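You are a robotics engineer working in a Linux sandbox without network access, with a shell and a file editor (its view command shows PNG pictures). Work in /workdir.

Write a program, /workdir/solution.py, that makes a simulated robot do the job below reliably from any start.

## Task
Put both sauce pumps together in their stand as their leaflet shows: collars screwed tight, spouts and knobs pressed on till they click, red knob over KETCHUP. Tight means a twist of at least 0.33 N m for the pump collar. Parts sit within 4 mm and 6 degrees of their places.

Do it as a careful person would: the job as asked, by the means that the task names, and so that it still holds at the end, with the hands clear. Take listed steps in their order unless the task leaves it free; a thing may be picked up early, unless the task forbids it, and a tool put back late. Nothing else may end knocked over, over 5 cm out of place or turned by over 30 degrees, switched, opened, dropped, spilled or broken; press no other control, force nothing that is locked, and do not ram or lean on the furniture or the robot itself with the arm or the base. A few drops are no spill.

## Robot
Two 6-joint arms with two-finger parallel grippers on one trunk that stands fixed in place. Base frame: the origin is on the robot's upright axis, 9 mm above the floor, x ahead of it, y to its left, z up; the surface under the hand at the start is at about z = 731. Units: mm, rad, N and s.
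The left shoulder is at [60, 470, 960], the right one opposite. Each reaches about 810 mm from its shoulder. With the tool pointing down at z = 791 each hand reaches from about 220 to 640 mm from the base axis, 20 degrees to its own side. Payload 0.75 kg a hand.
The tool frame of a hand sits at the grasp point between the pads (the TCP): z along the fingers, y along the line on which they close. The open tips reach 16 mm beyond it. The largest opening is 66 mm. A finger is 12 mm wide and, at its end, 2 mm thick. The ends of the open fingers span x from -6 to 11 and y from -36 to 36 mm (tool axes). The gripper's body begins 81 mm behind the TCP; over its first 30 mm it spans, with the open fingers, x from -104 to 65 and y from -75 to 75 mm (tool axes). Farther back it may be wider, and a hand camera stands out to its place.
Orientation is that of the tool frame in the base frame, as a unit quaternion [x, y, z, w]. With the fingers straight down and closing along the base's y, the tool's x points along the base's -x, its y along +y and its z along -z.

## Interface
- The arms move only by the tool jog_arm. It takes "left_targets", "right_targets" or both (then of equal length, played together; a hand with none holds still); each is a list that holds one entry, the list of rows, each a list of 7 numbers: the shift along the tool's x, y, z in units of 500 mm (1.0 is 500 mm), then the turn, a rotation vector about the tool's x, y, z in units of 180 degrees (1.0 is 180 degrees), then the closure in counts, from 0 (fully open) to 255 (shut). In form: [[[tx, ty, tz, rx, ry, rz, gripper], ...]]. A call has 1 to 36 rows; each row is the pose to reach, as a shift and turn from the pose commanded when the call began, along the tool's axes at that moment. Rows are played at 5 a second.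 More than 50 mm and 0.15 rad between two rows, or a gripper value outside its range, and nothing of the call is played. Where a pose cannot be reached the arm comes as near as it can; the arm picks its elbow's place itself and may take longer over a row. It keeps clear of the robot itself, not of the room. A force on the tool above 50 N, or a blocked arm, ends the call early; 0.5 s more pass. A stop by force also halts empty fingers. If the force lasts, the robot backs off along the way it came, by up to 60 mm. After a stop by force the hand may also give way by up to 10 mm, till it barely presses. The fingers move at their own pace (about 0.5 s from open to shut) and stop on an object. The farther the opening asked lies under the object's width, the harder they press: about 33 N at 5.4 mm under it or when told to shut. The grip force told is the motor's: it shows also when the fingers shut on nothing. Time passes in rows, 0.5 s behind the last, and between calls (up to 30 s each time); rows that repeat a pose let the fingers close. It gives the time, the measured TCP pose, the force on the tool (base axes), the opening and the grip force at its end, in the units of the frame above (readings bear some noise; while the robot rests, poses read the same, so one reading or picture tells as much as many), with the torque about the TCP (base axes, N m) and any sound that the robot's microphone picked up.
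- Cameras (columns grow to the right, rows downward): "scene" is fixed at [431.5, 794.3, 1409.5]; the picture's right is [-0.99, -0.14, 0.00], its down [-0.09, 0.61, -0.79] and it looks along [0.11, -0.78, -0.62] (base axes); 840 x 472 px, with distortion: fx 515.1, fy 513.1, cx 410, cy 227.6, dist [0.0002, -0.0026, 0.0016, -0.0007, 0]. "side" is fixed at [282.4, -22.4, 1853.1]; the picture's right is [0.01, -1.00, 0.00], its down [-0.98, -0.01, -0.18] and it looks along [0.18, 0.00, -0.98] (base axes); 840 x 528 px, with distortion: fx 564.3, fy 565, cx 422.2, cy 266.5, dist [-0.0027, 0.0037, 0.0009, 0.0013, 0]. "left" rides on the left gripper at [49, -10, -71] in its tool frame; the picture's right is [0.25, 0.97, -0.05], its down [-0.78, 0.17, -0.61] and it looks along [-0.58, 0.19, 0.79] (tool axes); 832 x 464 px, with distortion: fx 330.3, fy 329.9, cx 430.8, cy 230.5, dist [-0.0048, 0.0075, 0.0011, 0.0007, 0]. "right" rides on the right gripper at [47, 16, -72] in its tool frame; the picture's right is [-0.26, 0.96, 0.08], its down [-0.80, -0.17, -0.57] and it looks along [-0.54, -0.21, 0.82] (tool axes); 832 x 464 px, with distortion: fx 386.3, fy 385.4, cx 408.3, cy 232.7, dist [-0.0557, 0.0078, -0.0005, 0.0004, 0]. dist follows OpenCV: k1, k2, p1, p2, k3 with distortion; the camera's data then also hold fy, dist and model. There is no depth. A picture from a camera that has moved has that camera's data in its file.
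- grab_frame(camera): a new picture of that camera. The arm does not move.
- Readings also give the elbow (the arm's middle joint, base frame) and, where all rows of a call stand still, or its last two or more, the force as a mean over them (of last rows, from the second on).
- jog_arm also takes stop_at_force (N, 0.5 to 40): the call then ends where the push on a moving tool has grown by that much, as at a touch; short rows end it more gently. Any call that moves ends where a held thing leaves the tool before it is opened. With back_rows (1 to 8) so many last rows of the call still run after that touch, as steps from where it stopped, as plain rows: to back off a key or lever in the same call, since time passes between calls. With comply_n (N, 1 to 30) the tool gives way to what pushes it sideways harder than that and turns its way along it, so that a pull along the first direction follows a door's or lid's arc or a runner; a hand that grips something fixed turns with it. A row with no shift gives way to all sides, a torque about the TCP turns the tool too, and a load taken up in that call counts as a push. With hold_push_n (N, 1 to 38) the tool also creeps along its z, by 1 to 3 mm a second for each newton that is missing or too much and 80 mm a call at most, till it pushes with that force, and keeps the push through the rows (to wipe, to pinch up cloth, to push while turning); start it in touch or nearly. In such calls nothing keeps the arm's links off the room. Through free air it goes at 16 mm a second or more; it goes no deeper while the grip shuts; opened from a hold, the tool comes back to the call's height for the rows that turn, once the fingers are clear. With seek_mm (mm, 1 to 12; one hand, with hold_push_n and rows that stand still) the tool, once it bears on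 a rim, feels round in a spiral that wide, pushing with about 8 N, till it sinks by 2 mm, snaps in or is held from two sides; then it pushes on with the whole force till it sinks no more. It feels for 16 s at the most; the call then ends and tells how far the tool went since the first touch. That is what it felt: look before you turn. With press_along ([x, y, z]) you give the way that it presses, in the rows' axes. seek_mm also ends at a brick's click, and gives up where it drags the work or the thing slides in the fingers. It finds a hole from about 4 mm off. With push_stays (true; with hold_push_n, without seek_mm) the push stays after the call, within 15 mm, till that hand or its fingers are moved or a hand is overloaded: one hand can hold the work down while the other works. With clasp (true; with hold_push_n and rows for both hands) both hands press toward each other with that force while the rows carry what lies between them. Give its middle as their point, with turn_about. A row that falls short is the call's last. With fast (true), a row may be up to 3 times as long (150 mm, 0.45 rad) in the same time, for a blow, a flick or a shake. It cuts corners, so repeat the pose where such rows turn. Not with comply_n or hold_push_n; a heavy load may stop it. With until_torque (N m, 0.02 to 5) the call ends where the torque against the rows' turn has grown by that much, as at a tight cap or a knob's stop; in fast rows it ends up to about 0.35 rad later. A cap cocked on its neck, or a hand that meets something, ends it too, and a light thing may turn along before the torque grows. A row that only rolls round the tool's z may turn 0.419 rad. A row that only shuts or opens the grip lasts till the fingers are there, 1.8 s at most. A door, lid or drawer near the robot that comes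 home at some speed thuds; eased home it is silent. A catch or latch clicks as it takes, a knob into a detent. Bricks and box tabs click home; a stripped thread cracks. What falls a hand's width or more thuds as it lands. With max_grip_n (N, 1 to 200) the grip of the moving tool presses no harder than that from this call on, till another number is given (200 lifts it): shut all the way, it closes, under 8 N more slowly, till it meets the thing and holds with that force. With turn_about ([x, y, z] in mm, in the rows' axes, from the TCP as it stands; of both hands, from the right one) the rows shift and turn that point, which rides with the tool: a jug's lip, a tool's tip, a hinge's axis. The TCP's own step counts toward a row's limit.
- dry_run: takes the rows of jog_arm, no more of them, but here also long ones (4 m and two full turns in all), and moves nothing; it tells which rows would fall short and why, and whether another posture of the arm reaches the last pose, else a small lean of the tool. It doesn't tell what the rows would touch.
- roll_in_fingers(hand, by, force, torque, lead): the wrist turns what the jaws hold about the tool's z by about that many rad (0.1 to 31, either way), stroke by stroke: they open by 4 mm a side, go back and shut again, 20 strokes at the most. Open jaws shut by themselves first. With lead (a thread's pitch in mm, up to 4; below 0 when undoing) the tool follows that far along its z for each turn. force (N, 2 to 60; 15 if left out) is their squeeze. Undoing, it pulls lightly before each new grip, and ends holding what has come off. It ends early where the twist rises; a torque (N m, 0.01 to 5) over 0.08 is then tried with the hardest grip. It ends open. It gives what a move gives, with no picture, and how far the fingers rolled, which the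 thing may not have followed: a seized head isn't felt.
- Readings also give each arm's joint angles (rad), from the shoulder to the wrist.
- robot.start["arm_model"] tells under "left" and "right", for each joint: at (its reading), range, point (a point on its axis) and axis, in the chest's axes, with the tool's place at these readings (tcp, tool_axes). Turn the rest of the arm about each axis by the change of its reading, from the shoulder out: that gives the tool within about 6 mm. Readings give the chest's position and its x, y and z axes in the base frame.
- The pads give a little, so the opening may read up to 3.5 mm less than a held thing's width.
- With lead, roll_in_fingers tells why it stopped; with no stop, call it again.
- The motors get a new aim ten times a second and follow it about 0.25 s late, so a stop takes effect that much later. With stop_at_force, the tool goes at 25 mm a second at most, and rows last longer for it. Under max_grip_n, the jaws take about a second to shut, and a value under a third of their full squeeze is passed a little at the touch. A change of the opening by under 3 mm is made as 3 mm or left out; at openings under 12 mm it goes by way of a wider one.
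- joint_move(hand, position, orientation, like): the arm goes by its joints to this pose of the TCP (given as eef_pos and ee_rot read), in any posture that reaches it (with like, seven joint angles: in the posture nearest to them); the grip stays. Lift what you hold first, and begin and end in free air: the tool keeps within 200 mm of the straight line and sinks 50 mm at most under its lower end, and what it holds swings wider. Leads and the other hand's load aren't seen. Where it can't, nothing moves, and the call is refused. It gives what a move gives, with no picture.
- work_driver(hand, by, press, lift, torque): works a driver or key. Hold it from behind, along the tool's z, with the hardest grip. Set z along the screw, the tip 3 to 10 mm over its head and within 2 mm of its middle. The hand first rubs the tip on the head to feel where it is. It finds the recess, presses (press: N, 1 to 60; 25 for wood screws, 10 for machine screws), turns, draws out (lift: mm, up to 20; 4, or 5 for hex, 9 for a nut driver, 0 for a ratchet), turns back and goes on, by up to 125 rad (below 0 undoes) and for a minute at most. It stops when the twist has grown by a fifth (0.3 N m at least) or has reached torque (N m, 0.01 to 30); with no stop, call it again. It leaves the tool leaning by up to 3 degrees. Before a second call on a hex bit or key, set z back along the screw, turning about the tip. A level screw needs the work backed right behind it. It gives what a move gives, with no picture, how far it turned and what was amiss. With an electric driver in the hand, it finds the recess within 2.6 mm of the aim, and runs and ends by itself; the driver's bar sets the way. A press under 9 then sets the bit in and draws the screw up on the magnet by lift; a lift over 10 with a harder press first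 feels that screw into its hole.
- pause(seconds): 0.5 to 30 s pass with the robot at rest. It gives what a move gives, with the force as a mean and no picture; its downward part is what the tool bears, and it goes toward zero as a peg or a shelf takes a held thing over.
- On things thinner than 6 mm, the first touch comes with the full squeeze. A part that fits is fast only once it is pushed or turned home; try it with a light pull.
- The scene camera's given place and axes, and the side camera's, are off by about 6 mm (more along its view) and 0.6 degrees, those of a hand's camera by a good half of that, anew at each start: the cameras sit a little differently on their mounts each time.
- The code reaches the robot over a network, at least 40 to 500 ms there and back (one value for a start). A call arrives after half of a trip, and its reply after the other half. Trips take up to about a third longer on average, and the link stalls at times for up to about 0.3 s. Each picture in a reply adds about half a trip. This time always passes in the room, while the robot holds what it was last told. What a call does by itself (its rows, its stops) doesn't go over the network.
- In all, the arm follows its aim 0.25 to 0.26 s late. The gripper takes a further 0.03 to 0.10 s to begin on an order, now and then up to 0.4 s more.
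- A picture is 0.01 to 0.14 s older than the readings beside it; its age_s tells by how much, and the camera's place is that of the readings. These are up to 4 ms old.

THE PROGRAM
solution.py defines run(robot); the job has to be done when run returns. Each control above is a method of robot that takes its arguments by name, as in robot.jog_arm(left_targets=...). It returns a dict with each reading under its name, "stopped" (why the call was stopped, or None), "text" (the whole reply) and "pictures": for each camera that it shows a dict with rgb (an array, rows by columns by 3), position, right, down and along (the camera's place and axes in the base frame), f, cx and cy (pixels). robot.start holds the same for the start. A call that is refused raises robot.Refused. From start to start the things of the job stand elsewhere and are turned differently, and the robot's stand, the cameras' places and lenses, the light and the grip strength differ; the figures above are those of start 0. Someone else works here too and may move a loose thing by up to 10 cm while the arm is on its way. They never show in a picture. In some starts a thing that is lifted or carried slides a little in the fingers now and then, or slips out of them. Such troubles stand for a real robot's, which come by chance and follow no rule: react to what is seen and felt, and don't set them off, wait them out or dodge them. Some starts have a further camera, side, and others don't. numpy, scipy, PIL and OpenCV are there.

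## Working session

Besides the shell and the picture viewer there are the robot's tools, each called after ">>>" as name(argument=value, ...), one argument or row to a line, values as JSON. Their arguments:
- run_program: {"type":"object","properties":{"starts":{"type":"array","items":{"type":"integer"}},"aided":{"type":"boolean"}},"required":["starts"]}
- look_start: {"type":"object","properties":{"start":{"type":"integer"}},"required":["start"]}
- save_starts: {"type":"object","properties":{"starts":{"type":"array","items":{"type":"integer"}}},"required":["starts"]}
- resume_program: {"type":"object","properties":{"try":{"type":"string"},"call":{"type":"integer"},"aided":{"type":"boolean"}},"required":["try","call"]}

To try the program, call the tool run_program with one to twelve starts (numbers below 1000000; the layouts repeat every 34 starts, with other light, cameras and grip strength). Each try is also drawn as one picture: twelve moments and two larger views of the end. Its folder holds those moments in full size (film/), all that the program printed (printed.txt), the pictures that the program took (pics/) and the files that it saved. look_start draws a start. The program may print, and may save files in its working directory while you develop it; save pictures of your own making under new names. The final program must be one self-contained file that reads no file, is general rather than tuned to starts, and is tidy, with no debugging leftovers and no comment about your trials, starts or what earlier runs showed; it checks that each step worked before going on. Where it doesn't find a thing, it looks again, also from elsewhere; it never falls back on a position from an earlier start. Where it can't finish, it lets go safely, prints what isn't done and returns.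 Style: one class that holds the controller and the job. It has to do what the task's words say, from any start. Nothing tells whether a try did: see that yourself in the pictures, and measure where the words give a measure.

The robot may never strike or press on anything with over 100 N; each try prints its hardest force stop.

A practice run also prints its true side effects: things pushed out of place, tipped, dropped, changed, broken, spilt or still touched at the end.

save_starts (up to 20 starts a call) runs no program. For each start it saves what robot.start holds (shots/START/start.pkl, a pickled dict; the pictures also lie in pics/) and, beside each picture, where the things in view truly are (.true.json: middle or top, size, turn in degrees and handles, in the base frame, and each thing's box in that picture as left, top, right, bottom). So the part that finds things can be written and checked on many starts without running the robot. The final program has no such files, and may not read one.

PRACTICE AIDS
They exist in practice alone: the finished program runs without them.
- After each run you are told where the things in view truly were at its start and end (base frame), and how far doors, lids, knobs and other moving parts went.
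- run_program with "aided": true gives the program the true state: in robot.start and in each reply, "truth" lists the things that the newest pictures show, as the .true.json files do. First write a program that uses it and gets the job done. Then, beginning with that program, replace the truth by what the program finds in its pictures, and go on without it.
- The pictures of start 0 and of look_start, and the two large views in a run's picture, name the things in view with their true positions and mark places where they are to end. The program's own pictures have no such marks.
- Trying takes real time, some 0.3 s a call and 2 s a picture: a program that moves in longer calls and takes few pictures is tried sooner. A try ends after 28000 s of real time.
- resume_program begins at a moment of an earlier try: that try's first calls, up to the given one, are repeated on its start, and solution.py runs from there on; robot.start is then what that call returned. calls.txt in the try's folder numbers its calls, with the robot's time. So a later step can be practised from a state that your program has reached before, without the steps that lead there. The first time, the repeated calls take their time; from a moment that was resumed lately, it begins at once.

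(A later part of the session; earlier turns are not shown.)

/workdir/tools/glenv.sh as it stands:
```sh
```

>>> run_program(
  starts=[153,159,166,149],
  aided=true,
)

```text
start 153: the program ran to its end; ended at 1805 s after 981 calls; force stops 0; side effects: none; picture: runs/026_start153/film.png
truly, at the start (base frame, mm): drip pan middle [453.0, 176.0, 760.0], turned 91.0 degrees; drip grate middle [464.0, -318.0, 761.0], turned 91.0 degrees; pump barrel middle [571.0, 95.0, 798.0], turned 151.0 degrees; valve ball middle [510.0, 233.0, 765.0], turned -89.0 degrees; pump spring middle [549.0, 214.0, 777.0], turned 24.0 degrees; pump plunger middle [433.0, 60.0, 788.0], turned -4.0 degrees; sauce jar middle [668.0, 114.0, 797.0], turned 97.0 degrees; pump lid middle [645.0, 254.0, 765.0], turned -78.0 degrees; pump barrel middle [578.0, -232.0, 798.0], turned 17.0 degrees; valve ball middle [509.0, -374.0, 761.0], turned 106.0 degrees; pump spring middle [596.0, -327.0, 777.0], turned -2.0 degrees; pump plunger middle [438.0, -202.0, 788.0], turned -39.0 degrees; sauce jar middle [663.0, -265.0, 797.0], turned 18.0 degrees; pump lid middle [664.0, -394.0, 765.0], turned 84.0 degrees; pump collar middle [513.0, 91.0, 766.0], turned -146.0 degrees; pump spout middle [505.0, 304.0, 759.0], turned 106.0 degrees
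truly, at the end (base frame, mm): drip pan middle [507.0, -71.0, 768.0], turned 91.0 degrees; drip grate middle [506.0, -70.0, 772.0], turned 91.0 degrees; pump plunger middle [611.0, -19.0, 873.0], turned -36.0 degrees; sauce jar middle [593.0, -17.0, 804.0], turned 89.0 degrees; pump lid middle [594.0, -18.0, 853.0], turned -91.0 degrees; pump plunger middle [612.0, -118.0, 874.0], turned -92.0 degrees; sauce jar middle [595.0, -118.0, 804.0], turned 89.0 degrees; pump lid middle [595.0, -118.0, 853.0], turned -92.0 degrees; pump collar middle [611.0, -19.0, 865.0], turned -32.0 degrees; pump spout middle [505.0, 304.0, 758.0], turned 107.0 degrees; red pump knob middle [610.0, -21.0, 908.0], turned 60.0 degrees; pump collar middle [611.0, -118.0, 865.0], turned -158.0 degrees; pump spout middle [562.0, -418.0, 780.0], turned -89.0 degrees; yellow pump knob middle [387.0, -117.0, 764.0], turned -95.0 degrees; sauce pump leaflet middle [843.0, 163.0, 886.0], turned -89.0 degrees; pump stand middle [564.0, -68.0, 793.0], turned -89.0 degrees
Trouble: the knob is not to be seen
Trouble: the knob is not to be seen
Trouble: the knob is not to be seen
Trouble: the knob is not to be seen
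dev limit
calls 979 time 1805 cpu 337 seated 17

start 159: the program ran to its end; ended at 256 s after 136 calls; force stops 0; side effects: none; picture: runs/026_start159/film.png
truly, at the start (base frame, mm): drip pan middle [428.0, 220.0, 751.0], turned -99.0 degrees; drip grate middle [366.0, -328.0, 752.0], turned -34.0 degrees; pump barrel middle [541.0, 143.0, 790.0], turned 23.0 degrees; valve ball middle [485.0, 276.0, 752.0], turned 108.0 degrees; pump spring middle [557.0, 236.0, 768.0], turned 38.0 degrees; pump plunger middle [477.0, 137.0, 779.0], turned 8.0 degrees; sauce jar middle [635.0, 155.0, 788.0], turned -75.0 degrees; pump lid middle [638.0, 305.0, 757.0], turned 105.0 degrees; pump barrel middle [517.0, -185.0, 790.0], turned -175.0 degrees; valve ball middle [472.0, -293.0, 752.0], turned 51.0 degrees; pump spring middle [441.0, -273.0, 768.0], turned -159.0 degrees; pump plunger middle [512.0, -246.0, 779.0], turned -90.0 degrees; sauce jar middle [612.0, -229.0, 788.0], turned 79.0 degrees; pump lid middle [600.0, -347.0, 757.0], turned -165.0 degrees; pump collar middle [377.0, 67.0, 755.0], turned 52.0 degrees; pump spout middle [544.0, 327.0, 751.0], turned -106.0 degrees
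truly, at the end (base frame, mm): drip pan middle [462.0, -18.0, 759.0], turned -94.0 degrees; drip grate middle [461.0, -13.0, 768.0], turned 86.0 degrees; pump barrel middle [541.0, 143.0, 790.0], turned 23.0 degrees; valve ball middle [485.0, 276.0, 752.0], turned 108.0 degrees; pump spring middle [557.0, 236.0, 768.0], turned 38.0 degrees; pump plunger middle [477.0, 137.0, 779.0], turned 8.0 degrees; sauce jar middle [635.0, 155.0, 788.0], turned -75.0 degrees; pump lid middle [638.0, 305.0, 757.0], turned 105.0 degrees; pump barrel middle [517.0, -185.0, 790.0], turned -175.0 degrees; valve ball middle [472.0, -293.0, 752.0], turned 51.0 degrees; pump spring middle [441.0, -273.0, 768.0], turned -159.0 degrees; pump plunger middle [512.0, -246.0, 779.0], turned -90.0 degrees; sauce jar middle [612.0, -229.0, 788.0], turned 79.0 degrees; pump lid middle [600.0, -347.0, 757.0], turned -165.0 degrees; pump collar middle [377.0, 67.0, 755.0], turned 52.0 degrees; pump spout middle [544.0, 327.0, 751.0], turned -106.0 degrees
Trouble: the right arm was stopped in row 1 (right hand): the held thing left the tool; t
Trouble: the grate cannot be reached
Trouble: the grate cannot be reached
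Trouble: the grate cannot be reached
Trouble: the grate cannot be reached
Trouble: the grate cannot be reached
Trouble: the grate cannot be reached
Trouble: the grate cannot be reached
Trouble: the grate cannot be reached
Trouble: the grate cannot be reached
Trouble: the grate cannot be reached
Not done: grate, jar, jar, lid, lid, barrel, barrel, ball, ball, spring, spring, plunger, plunger, collar, collar, knob, knob, spout, spout
calls 136 time 256 cpu 77 seated 1

start 166: the program ran to its end; ended at 866 s after 401 calls; force stops 0; side effects: none; picture: runs/026_start166/film.png
truly, at the start (base frame, mm): drip pan middle [381.0, 318.0, 760.0], turned -90.0 degrees; drip grate middle [427.0, -283.0, 761.0], turned 96.0 degrees; pump barrel middle [368.0, 76.0, 800.0], turned -36.0 degrees; valve ball middle [411.0, 442.0, 761.0], turned -6.0 degrees; pump spring middle [538.0, -137.0, 778.0], turned -128.0 degrees; pump plunger middle [505.0, 303.0, 789.0], turned -60.0 degrees; sauce jar middle [586.0, 262.0, 798.0], turned -173.0 degrees; pump lid middle [589.0, 439.0, 765.0], turned 116.0 degrees; pump barrel middle [384.0, -3.0, 800.0], turned 24.0 degrees; valve ball middle [393.0, -121.0, 761.0], turned 71.0 degrees; pump spring middle [564.0, -210.0, 778.0], turned 79.0 degrees; pump plunger middle [455.0, 379.0, 789.0], turned 10.0 degrees; sauce jar middle [634.0, -124.0, 798.0], turned 85.0 degrees; pump lid middle [638.0, -264.0, 765.0], turned -36.0 degrees; pump collar middle [448.0, 234.0, 766.0], turned 47.0 degrees; pump spout middle [472.0, 433.0, 781.0], turned -86.0 degrees
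truly, at the end (base frame, mm): drip pan middle [452.0, 61.0, 768.0], turned -85.0 degrees; drip grate middle [453.0, 62.0, 773.0], turned 94.0 degrees; pump barrel middle [283.0, 59.0, 759.0], turned -83.0 degrees; valve ball middle [411.0, 442.0, 761.0], turned -6.0 degrees; pump plunger middle [505.0, 303.0, 789.0], turned -60.0 degrees; sauce jar middle [538.0, 123.0, 806.0], turned 95.0 degrees; pump lid middle [538.0, 123.0, 857.0], turned -86.0 degrees; pump barrel middle [564.0, 19.0, 833.0], turned -11.0 degrees; valve ball middle [393.0, -121.0, 761.0], turned 71.0 degrees; pump plunger middle [455.0, 379.0, 789.0], turned 10.0 degrees; sauce jar middle [545.0, 18.0, 806.0], turned 96.0 degrees; pump lid middle [547.0, 17.0, 857.0], turned -84.0 degrees; pump collar middle [448.0, 234.0, 766.0], turned 47.0 degrees; pump spout middle [472.0, 433.0, 781.0], turned -86.0 degrees; red pump knob middle [453.0, 310.0, 768.0], turned -161.0 degrees; pump collar middle [469.0, -108.0, 766.0], turned 170.0 degrees
Trouble: the barrel has moved
Trouble: the barrel is not to be seen
Trouble: the barrel is not to be seen
Trouble: the barrel is not to be seen
Trouble: the barrel is not to be seen
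dev limit
calls 401 time 866 cpu 256 seated 7

start 149: the program ran to its end; ended at 1777 s after 1040 calls; force stops 0; side effects: none; picture: runs/026_start149/film.png
truly, at the start (base frame, mm): drip pan middle [397.0, 197.0, 761.0], turned 79.0 degrees; drip grate middle [402.0, -297.0, 763.0], turned -95.0 degrees; pump barrel middle [482.0, 115.0, 801.0], turned -156.0 degrees; valve ball middle [494.0, 316.0, 763.0], turned 93.0 degrees; pump spring middle [558.0, 244.0, 779.0], turned -151.0 degrees; pump plunger middle [554.0, 181.0, 790.0], turned 86.0 degrees; sauce jar middle [624.0, 139.0, 799.0], turned -148.0 degrees; pump lid middle [654.0, 275.0, 767.0], turned -92.0 degrees; pump barrel middle [476.0, -186.0, 801.0], turned -24.0 degrees; valve ball middle [451.0, -236.0, 763.0], turned 166.0 degrees; pump spring middle [440.0, -368.0, 779.0], turned 139.0 degrees; pump plunger middle [474.0, -408.0, 790.0], turned -7.0 degrees; sauce jar middle [635.0, -239.0, 799.0], turned 173.0 degrees; pump lid middle [604.0, -404.0, 767.0], turned 179.0 degrees; pump collar middle [378.0, -16.0, 765.0], turned -175.0 degrees; pump spout middle [566.0, 336.0, 757.0], turned 5.0 degrees
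truly, at the end (base frame, mm): drip pan middle [468.0, -46.0, 769.0], turned 86.0 degrees; drip grate middle [468.0, -46.0, 774.0], turned 87.0 degrees; pump barrel middle [577.0, 3.0, 834.0], turned -167.0 degrees; valve ball middle [577.0, 3.0, 801.0], turned 81.0 degrees; pump spring middle [577.0, 3.0, 820.0], turned -108.0 degrees; pump plunger middle [576.0, 4.0, 878.0], turned 118.0 degrees; sauce jar middle [560.0, 4.0, 807.0], turned -94.0 degrees; pump lid middle [559.0, 5.0, 858.0], turned -94.0 degrees; pump barrel middle [571.0, -105.0, 834.0], turned -4.0 degrees; valve ball middle [571.0, -105.0, 801.0], turned 105.0 degrees; pump spring middle [571.0, -105.0, 820.0], turned -135.0 degrees; pump plunger middle [571.0, -104.0, 878.0], turned -4.0 degrees; sauce jar middle [554.0, -103.0, 807.0], turned -94.0 degrees; pump lid middle [553.0, -103.0, 858.0], turned -94.0 degrees; pump collar middle [576.0, 4.0, 870.0], turned 73.0 degrees; pump spout middle [501.0, 9.0, 883.0], turned -95.0 degrees
Trouble: the pan has moved
Trouble: the pan is not in the grip
Trouble: the pan has moved
Trouble: the pan is not in the grip
Both pumps are put together.
calls 1039 time 1777 cpu 235 seated 20
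```

```bash
cd /workdir && . tools/env.sh; ps aux | grep -v grep | grep "train.py" | wc -l; tail -n 2 /tmp/train11.log; ls -la data/n6* ; ts_ 026_159 23 100 150 | grep -v "find .*#.* 0\.[0-4]" | head -70
```

```text
0
31065 [0.6599 0.4867] 8082
31568 [0.6419 0.4928] 8195
-rw-r--r-- 1 agent agent 3135644 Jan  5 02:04 data/n6.npy
24 look L stand 0.69 pan23:0.78 gra24:0.00 spo32:0.10 spr37:0.53 bal42:0.55
25 glide L [409.7 223.5 784.4] t15 a-100 err [-1.1 1. -1.3] F [0.4 0.1 3. ] w 11.5
26 look L stand 0.66 sta1:0.13 pan23:0.93 gra24:0.00 spr37:0.22
27 glide L [409.3 221.4 768.7] t15 a-100 err [-0.3 0.6 0.5] F [-4.5 1.8 2.8] w 11.5
28 open_to L 0.00 -> 1.8
29 glide L [409.3 221.4 803.7] t15 a-100 err [-0.7 -0.5 -0.6] F [0.5 -0.6 -4.8] w 1.8
30 look L stand 0.75 pan23:0.95 gra24:0.00 spr37:0.00 held [431.5 217.1 779.6] tilt 0.8 yaw -9.8
30 insert L pan#0
34 look L R stand 0.72 pan23:0.69 bal42:0.40 held [458.2 -20.8 768.4] tilt 0.4 yaw -5.4
35 glide L [438.4 -18.1 783.7] t15 a-91 err [-1.1 -0.6 0.7] F [-5.9 6.2 1.6] w 1.8
36 glide L [438.4 -18.1 783.7] t15 a-91 err [-1.6 -0.6 -0.4] F [-8.9 9.6 1.3] w 1.8
37 glide L [438.4 -18.1 783.7] t15 a-91 err [-1. 1.2 -0. ] F [9.9 -10.7 -3.9] w 1.8
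38 glide L [438.4 -18.1 783.7] t15 a-91 err [-0.8 0.2 -0.5] F [-8.8 9.4 1.8] w 1.8
40 look L R stand 0.71 pan23:0.73 spo32:0.21 spr37:0.55 bal42:0.36 held [460.7 -20.2 758.9] tilt 0.5 yaw -4.8
41 glide L [438.5 -17.8 776.6] t15 a-91 err [-0.8 0.4 0.2] F [-2.1 1.6 2.3] w 1.8
43 look L R stand 0.74 pan23:0.81 jar25:0.54 spr37:0.41 bal42:0.40 held [461.1 -20. 752.4] tilt 0.2 yaw -4.7
44 glide L [438.3 -17.6 776.5] t15 a-91 err [1. -1.5 0. ] F [-8.5 9.7 2.7] w 1.8
45 open_to L 12.03 -> 11.5
46 glide L [439.4 -13.8 818.1] t15 a-90 err [-1.1 0.8 -2.8] F [6.3 -5.8 -3. ] w 11.5
46 check_seat pan#23 L right
48 look L R stand 0.78 pan23:0.81 bal42:0.53
48 pose_in pan [1. 2.3 0.6 -0.2 -0.7 1.1] 0.8125
48 real 3.2
48 put_in grate 0
48 pose_in grate [-2.1 -1.5 60.2 -79.6 -336.2 -9.7] None
48 plan grate#24 arr(1, 4, 4) 4 -> {cost=4.42 arm=right grip=238 spot=None} 
48 pick R grate#24 238
48 park left
51 look R stand 0.79 gra24:0.97 spo32:0.49
52 glide R [365.5 -331.9 784.5] t0 a171 err [1.1 -1.4 -0.3] F [1.1 0.2 2.9] w 50.0
53 look R stand 0.81 gra24:0.95 spo32:0.58
54 glide R [365.5 -331.8 768.4] t0 a-35 err [0.7 -0.4 0.4] F [1.1 -0.2 2. ] w 50.0
55 open_to R 0.00 -> 39.5
56 glide R [365.5 -331.8 803.4] t0 a-35 err [-0.2 -0.2 -2. ] F [-2.4 -0.7 -5.3] w 39.5
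57 look R stand 0.75 gra24:0.84 held [362.7 -330. 776.6] tilt 0.6 yaw -124.2
57 insert R grate#0
59 !! stopped in row 1 (right hand): the held thing L the tool; the commanded pose is now the measured one
59 xx travel RuntimeError('the R arm was stopped in row 1 (right hand): the held thing L the tool; the commanded pose is now the measured one')
59 xx carry RuntimeError('the R arm was stopped in row 1 (right hand): the held thing L the tool; the commanded pose is now the measured one')
59 xx insert RuntimeError('the R arm was stopped in row 1 (right hand): the held thing L the tool; the commanded pose is now the measured one')
59 recover
60 open_to R 49.78 -> 49.7
61 hop R [445.2 -10.6 816.4] t20 a-4 err [3.1 -10.1 -3.4] 
62 glide R [430.7 -9.6 855.8] t20 a-4 err [0.9 0. -0. ] F [5.7 8.4 -2.2] w 49.7
62 seek grate#24
64 look scene side stand 0.75 pan23:0.36 spo32:0.49 spr37:0.59
66 look R stand 0.73 pan23:0.28 spr37:0.58 bal42:0.29
66 find grate#24 0.67 [461.2 -16. 762.3] tilt 1.9 yaw 174.0
67 hop L [356.7 439.3 1094.2] t23 a-6 err [6.5 0.4 2. ] 
69 look L stand 0.69 pan23:0.53 gra24:0.89 jar26:0.38 bar29:0.54 plu34:0.43 spr37:0.40
69 find grate#24 0.74 [462.6 -15.7 759.7] tilt 2.8 yaw 174.6 
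69 pose_in grate [2.3 -2.3 -1. 0.1 4.5 4.5] 0.7372262773722628
69 plan grate#24 arr(1, 4, 4) 6 -> {cost=inf arm=left grip=0 spot=None} 
69 hindrance grate#24 arr(1, 4, 4) inf
69 plan grate#24 arr(1, 4, 4) 6 -> {cost=inf arm=left grip=0 spot=None} 
69 hindrance grate#24 arr(1, 4, 4) inf
69 plan grate#24 arr(1, 4, 4) 6 -> {cost=inf arm=left grip=0 spot=None} 
69 hindrance grate#24 arr(1, 4, 4) inf
69 plan grate#24 arr(1, 4, 4) 6 -> {cost=inf arm=left grip=0 spot=None} 
69 hindrance grate#24 arr(1, 4, 4) inf
69 recover
69 seek grate#24
71 look scene side stand 0.79 pan23:0.39 spo32:0.58
73 look R stand 0.73 pan23:0.48 col36:0.60
73 find grate#24 0.80 [462.7 -16.4 761.9] tilt 2.9 yaw 174.6
75 look L stand 0.66 pan23:0.58 gra24:0.89 jar26:0.42 bar29:0.50 plu34:0.40 spr37:0.30 bal42:0.48
75 find grate#24 0.82 [462.5 -16. 759.6] tilt 2.8 yaw 174.8 
75 pose_in grate [2.3 -2. -0.7 0.2 4.3 4.5] 0.8203592814371258
75 plan grate#24 arr(1, 4, 4) 8 -> {cost=inf arm=left grip=0 spot=None} 
75 hindrance grate#24 arr(1, 4, 4) inf
```

```bash
cd /workdir && . tools/env.sh && cat tools/env.sh && ls code tools data runs | head -150
```

```text
. /workdir/tools/glenv.sh
export LP_NUM_THREADS=0 OPENBLAS_NUM_THREADS=1 MALLOC_MMAP_THRESHOLD_=1000000000 MALLOC_TRIM_THRESHOLD_=1000000000
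bgrun(){ python -c "import subprocess,sys;subprocess.Popen(sys.argv[2:],stdout=open(sys.argv[1],'w'),stderr=subprocess.STDOUT,stdin=subprocess.DEVNULL,start_new_session=True,preexec_fn=lambda:__import__('os').nice(15))" "$@"; }
waittrain(){ for i in $(seq 1 114); do pgrep -f "python3.13 tools/train.py" >/dev/null || break; sleep 5; done; }
train2(){ rm -f /dev/shm/n*.bin; bgrun /tmp/train11.log python tools/train.py "$@"; sleep 3; bgrun /tmp/train12.log python tools/train.py "$@"; }
export PYTHONPATH=$PYTHONPATH:/workdir/tools:/workdir/build
tr_(){ awk -v a=$2 -v b=$3 '$1>=a && $1<=b' $(python -c "import view;print(view.folder('$1'))")/trace.txt | grep -v " trace \|  -> (\[" | sed -E 's/ +/ /g;s/\[ /[/g;s/^ ?([0-9]+) [0-9.]+/\1/;s/ \([0-9.]+s\)//;s/ left / L /;s/ right / R /' | cut -c1-${4:-150}; }
ts_(){ tr_ $1 $2 $3 200 | grep -v "^[0-9]* travel\|^[0-9]* watch\|^[0-9]* find .* 0.00 \|^[0-9]* approach \| withdraw \|^[0-9]* -> \|^[0-9]* carry\|^[0-9]* choose" | awk '/glide/{sub(/\] \[[^]]*\] F/,"] F");sub(/Mz [^ ]* /,"")} {print}' | cut -c1-${4:-130}; }
mock_(){ for n in "$@"; do echo "$n: $(python tools/mock.py $n 2>&1 | uniq -c | tr -s ' ' | sed 's/^ 1 //;s/Both pumps.*/OK/' | tr '\n' ' ' | cut -c1-260)"; done; }
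code:
a_geom.py
b_sight.py
c_arms.py
d_parts.py
e_know.py
f_move.py
g_plan.py
h_job.py
z_end.py

data:
cut.pkl
leaf_raw.npy
n1.npy
n2.npy
n3.npy
n5.npy
n5w.npy
n6.npy
pano_raw.npy
real
rooms.npy
syn_41_0.npy
syn_41_1.npy
syn_41_10.npy
syn_41_11.npy
syn_41_2.npy
syn_41_3.npy
syn_41_4.npy
syn_41_5.npy
syn_41_6.npy
syn_41_7.npy
syn_41_8.npy
syn_41_9.npy
syn_42_0.npy
syn_42_1.npy
syn_42_2.npy
syn_42_3.npy
syn_42_4.npy
syn_42_5.npy
syn_42_6.npy
syn_43_0.npy
syn_43_1.npy
syn_43_2.npy
syn_43_3.npy
syn_43_4.npy
syn_43_5.npy
syn_51_0.npy
syn_51_1.npy
syn_51_2.npy
syn_51_3.npy
syn_51_4.npy
syn_51_5.npy
syn_51_6.npy
syn_51_7.npy
syn_52_0.npy
syn_52_1.npy
syn_52_2.npy
syn_52_3.npy
wild.pkl

runs:
002_start1
004_start0
005_start0
005_start1
005_start2
005_start3
005_start4
005_start5
006_start3
006_start6
007_start6
008_start6
009_start6
010_start10
010_start17
010_start23
011_start6
012_start6
013_start1
013_start3
013_start6
015_start1
015_start3
015_start4
015_start6
016_start18
016_start20
016_start29
016_start4
017_start20
018_start20
018_start3
018_start4
018_start7
019_start20
019_start3
019_start4
019_start7
020_start69
020_start74
020_start78
020_start86
021_start69
021_start71
021_start75
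021_start86
022_start105
022_start46
022_start66
022_start88
023_start106
023_start107
023_start108
023_start109
023_start110
023_start111
023_start112
023_start113
024_start137
024_start139
024_start145
024_start148
025_start151
025_start153
025_start159
025_start166
026_start149
026_start153
026_start159
026_start166

tools:
__pycache__
ba.py
boot.py
bot.py
build.py
clean.py
crops.py
cutouts.py
dev.py
ed.py
env.sh
ffit.py
geo.py
geom0.py
gl.py
```

```bash
cd /workdir && . tools/env.sh && grep -n CHANNELS code/*.py | head; sed -i 's/^CHANNELS = .*/CHANNELS = (32, 48, 80, 96, 96)/' code/b_sight.py; grep -n CHANNELS code/b_sight.py; cat tools/build.py; python tools/build.py n6; ls -la build; tail -3 /tmp/train11.log; cat tools/relabel.py tools/tfind.py
```

```text
code/b_sight.py:3:CHANNELS = (32, 48, 64, 64, 64)
code/b_sight.py:11:    for a, b in zip(CHANNELS, CHANNELS[1:]):
code/b_sight.py:13:    for a, b in zip(CHANNELS[::-1], CHANNELS[-2::-1]):
code/b_sight.py:44:    for _ in CHANNELS[1:]:
3:CHANNELS = (32, 48, 80, 96, 96)
11:    for a, b in zip(CHANNELS, CHANNELS[1:]):
13:    for a, b in zip(CHANNELS[::-1], CHANNELS[-2::-1]):
44:    for _ in CHANNELS[1:]:
"""python tools/build.py [NET] -> /workdir/build/sol.py"""
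import sys,glob,os,lzma,base64,numpy as np
sys.path.insert(0,'/workdir/tools');os.makedirs('/workdir/build',exist_ok=True)
if len(sys.argv)>1:
    import train
    _,ints,sc=train.quantise(np.load(f'/workdir/data/{sys.argv[1]}.npy'))
    raw=b''.join(sc[2*k].tobytes()+sc[2*k+1].tobytes()+q.tobytes() for k,q in enumerate(ints))
    t=base64.b85encode(lzma.compress(raw,lzma.FORMAT_XZ,filters=[dict(id=lzma.FILTER_LZMA2,preset=9|lzma.PRESET_EXTREME,lc=0,lp=0,pb=0)])).decode()
    open('/workdir/build/weights.txt','w').write('WEIGHTS = """\n'+'\n'.join(t[i:i+120] for i in range(0,len(t),120))+'\n"""\n')
s=''.join(open(f).read() for f in sorted(glob.glob('/workdir/code/*.py')))
open('/workdir/build/sol.tmp','w').write(s+(open('/workdir/build/weights.txt').read() if os.path.exists('/workdir/build/weights.txt') else ''));os.replace('/workdir/build/sol.tmp','/workdir/build/sol.py')
compile(s,'sol','exec');print(s.count('\n'),'lines',os.path.getsize('/workdir/build/sol.py'),'bytes')
open('/workdir/build/final.py','w').write(''.join(l for l in open('/workdir/build/sol.py') if 'self.robot.say(' not in l))
2117 lines 670711 bytes
total 1864
drwxr-xr-x  3 agent agent   4096 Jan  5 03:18 .
drwxr-xr-x 16 agent agent   4096 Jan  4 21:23 ..
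drwxr-xr-x  2 agent agent   4096 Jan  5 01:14 __pycache__
-rw-r--r--  1 agent agent 670057 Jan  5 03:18 final.py
-rw-r--r--  1 agent agent 670711 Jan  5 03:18 sol.py
-rw-r--r--  1 agent agent 552424 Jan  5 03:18 weights.txt
30566 [0.6564 0.4826] 7970
31065 [0.6599 0.4867] 8082
31568 [0.6419 0.4928] 8195
"""python tools/relabel.py NET RUN N[:cam],.. zoom=.. : raw, old labels, new labels"""
import sys,view,train,cv2,numpy as np
from sol import *
from sheet import sheet
def net_labels(W,bgr,p):
    rgb=np.ascontiguousarray(bgr[...,::-1]);qt=round(np.arctan2(p['right'][2],-p['down'][2])/(90*DEG))
    z=np.rot90(train.logits(W,np.ascontiguousarray(np.rot90(rgb,qt))),-qt);return cv2.resize(np.ascontiguousarray(z),bgr.shape[1::-1]).argmax(2).astype('u1')
if __name__=='__main__':
    W=train.views(np.load(f'/workdir/data/{sys.argv[1]}.npy'));d=view.folder(sys.argv[2]);K=view.items_of(d+'/looks.pkl');o=dict(a.split('=') for a in sys.argv[4:]);ims=[];lab=[]
    for t in sys.argv[3].split(','):
        n,_,cam=t.partition(':')
        for k in K:
            if int(n)==k['n'] and k['name'].startswith(cam):
                im=view.image(d,k)
                for m,kk in(('r',k),('l',k),('l',{**k,'labels':net_labels(W,im,k['pic'])})):ims.append(view.draw(im,kk,m,o.get('zoom'),float(o.get('r',60)),int(o.get('px',260))));lab.append(f"{k['n']} {k['name']}")
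    sheet(ims,'/workdir/v/a.png',min(len(ims),int(o.get('cols',9))),1,labels=lab)
"""python tools/tfind.py RUN.. [v=kind] [n=repeats]: repeats the survey's search with the built net"""
import dev,view,sys
from dev import *
def fresh(run):
    c=load(sorted(glob.glob(view.folder(run)+'/state_*put_in.pkl'))[0])
    for v in c.views:
        C=c.pose_of(v.camera);q=round(np.arctan2(C[2,0],-C[2,1])/(90*DEG));l=np.rot90(segment(c.net,np.rot90(v.rgb,q)),-q);v.labels=np.pad(np.where(l==L.mustard,L.ketchup,l)[3:-3,3:-3],3,constant_values=BEYOND)
    return c
if __name__=='__main__':
  o=dict(a.split('=') for a in sys.argv[1:] if '=' in a)
  for run in [a for a in sys.argv[1:] if '=' not in a]:
    c=fresh(run)
    for rep in range(int(o.get('n',1))):
        t=time.process_time()
        for p in c.parts[1:]:p.known=False
        for p in c.parts[1:]:
            if p.kind.name==o.get('v'):
                for T in c.guesses(p.kind,c.views):print('  guess',pdesc(T))
            c.find(p,c.views)
        print(run,f'{time.process_time()-t:.0f}s mean {np.mean([p.fit for p in c.parts[1:]]):.2f}',*[f"{p.kind.name[:3]}:{p.fit:.2f}{apply(p.T,p.kind.shape.middle).astype(int).tolist()}t{np.degrees(np.arccos(p.T[2,2].clip(-1,1))):.0f}".replace(' ','') for p in c.parts[1:] if p.fit<float(o.get('lim',.58)) or p.kind.name==o.get('v')],flush=True)
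```

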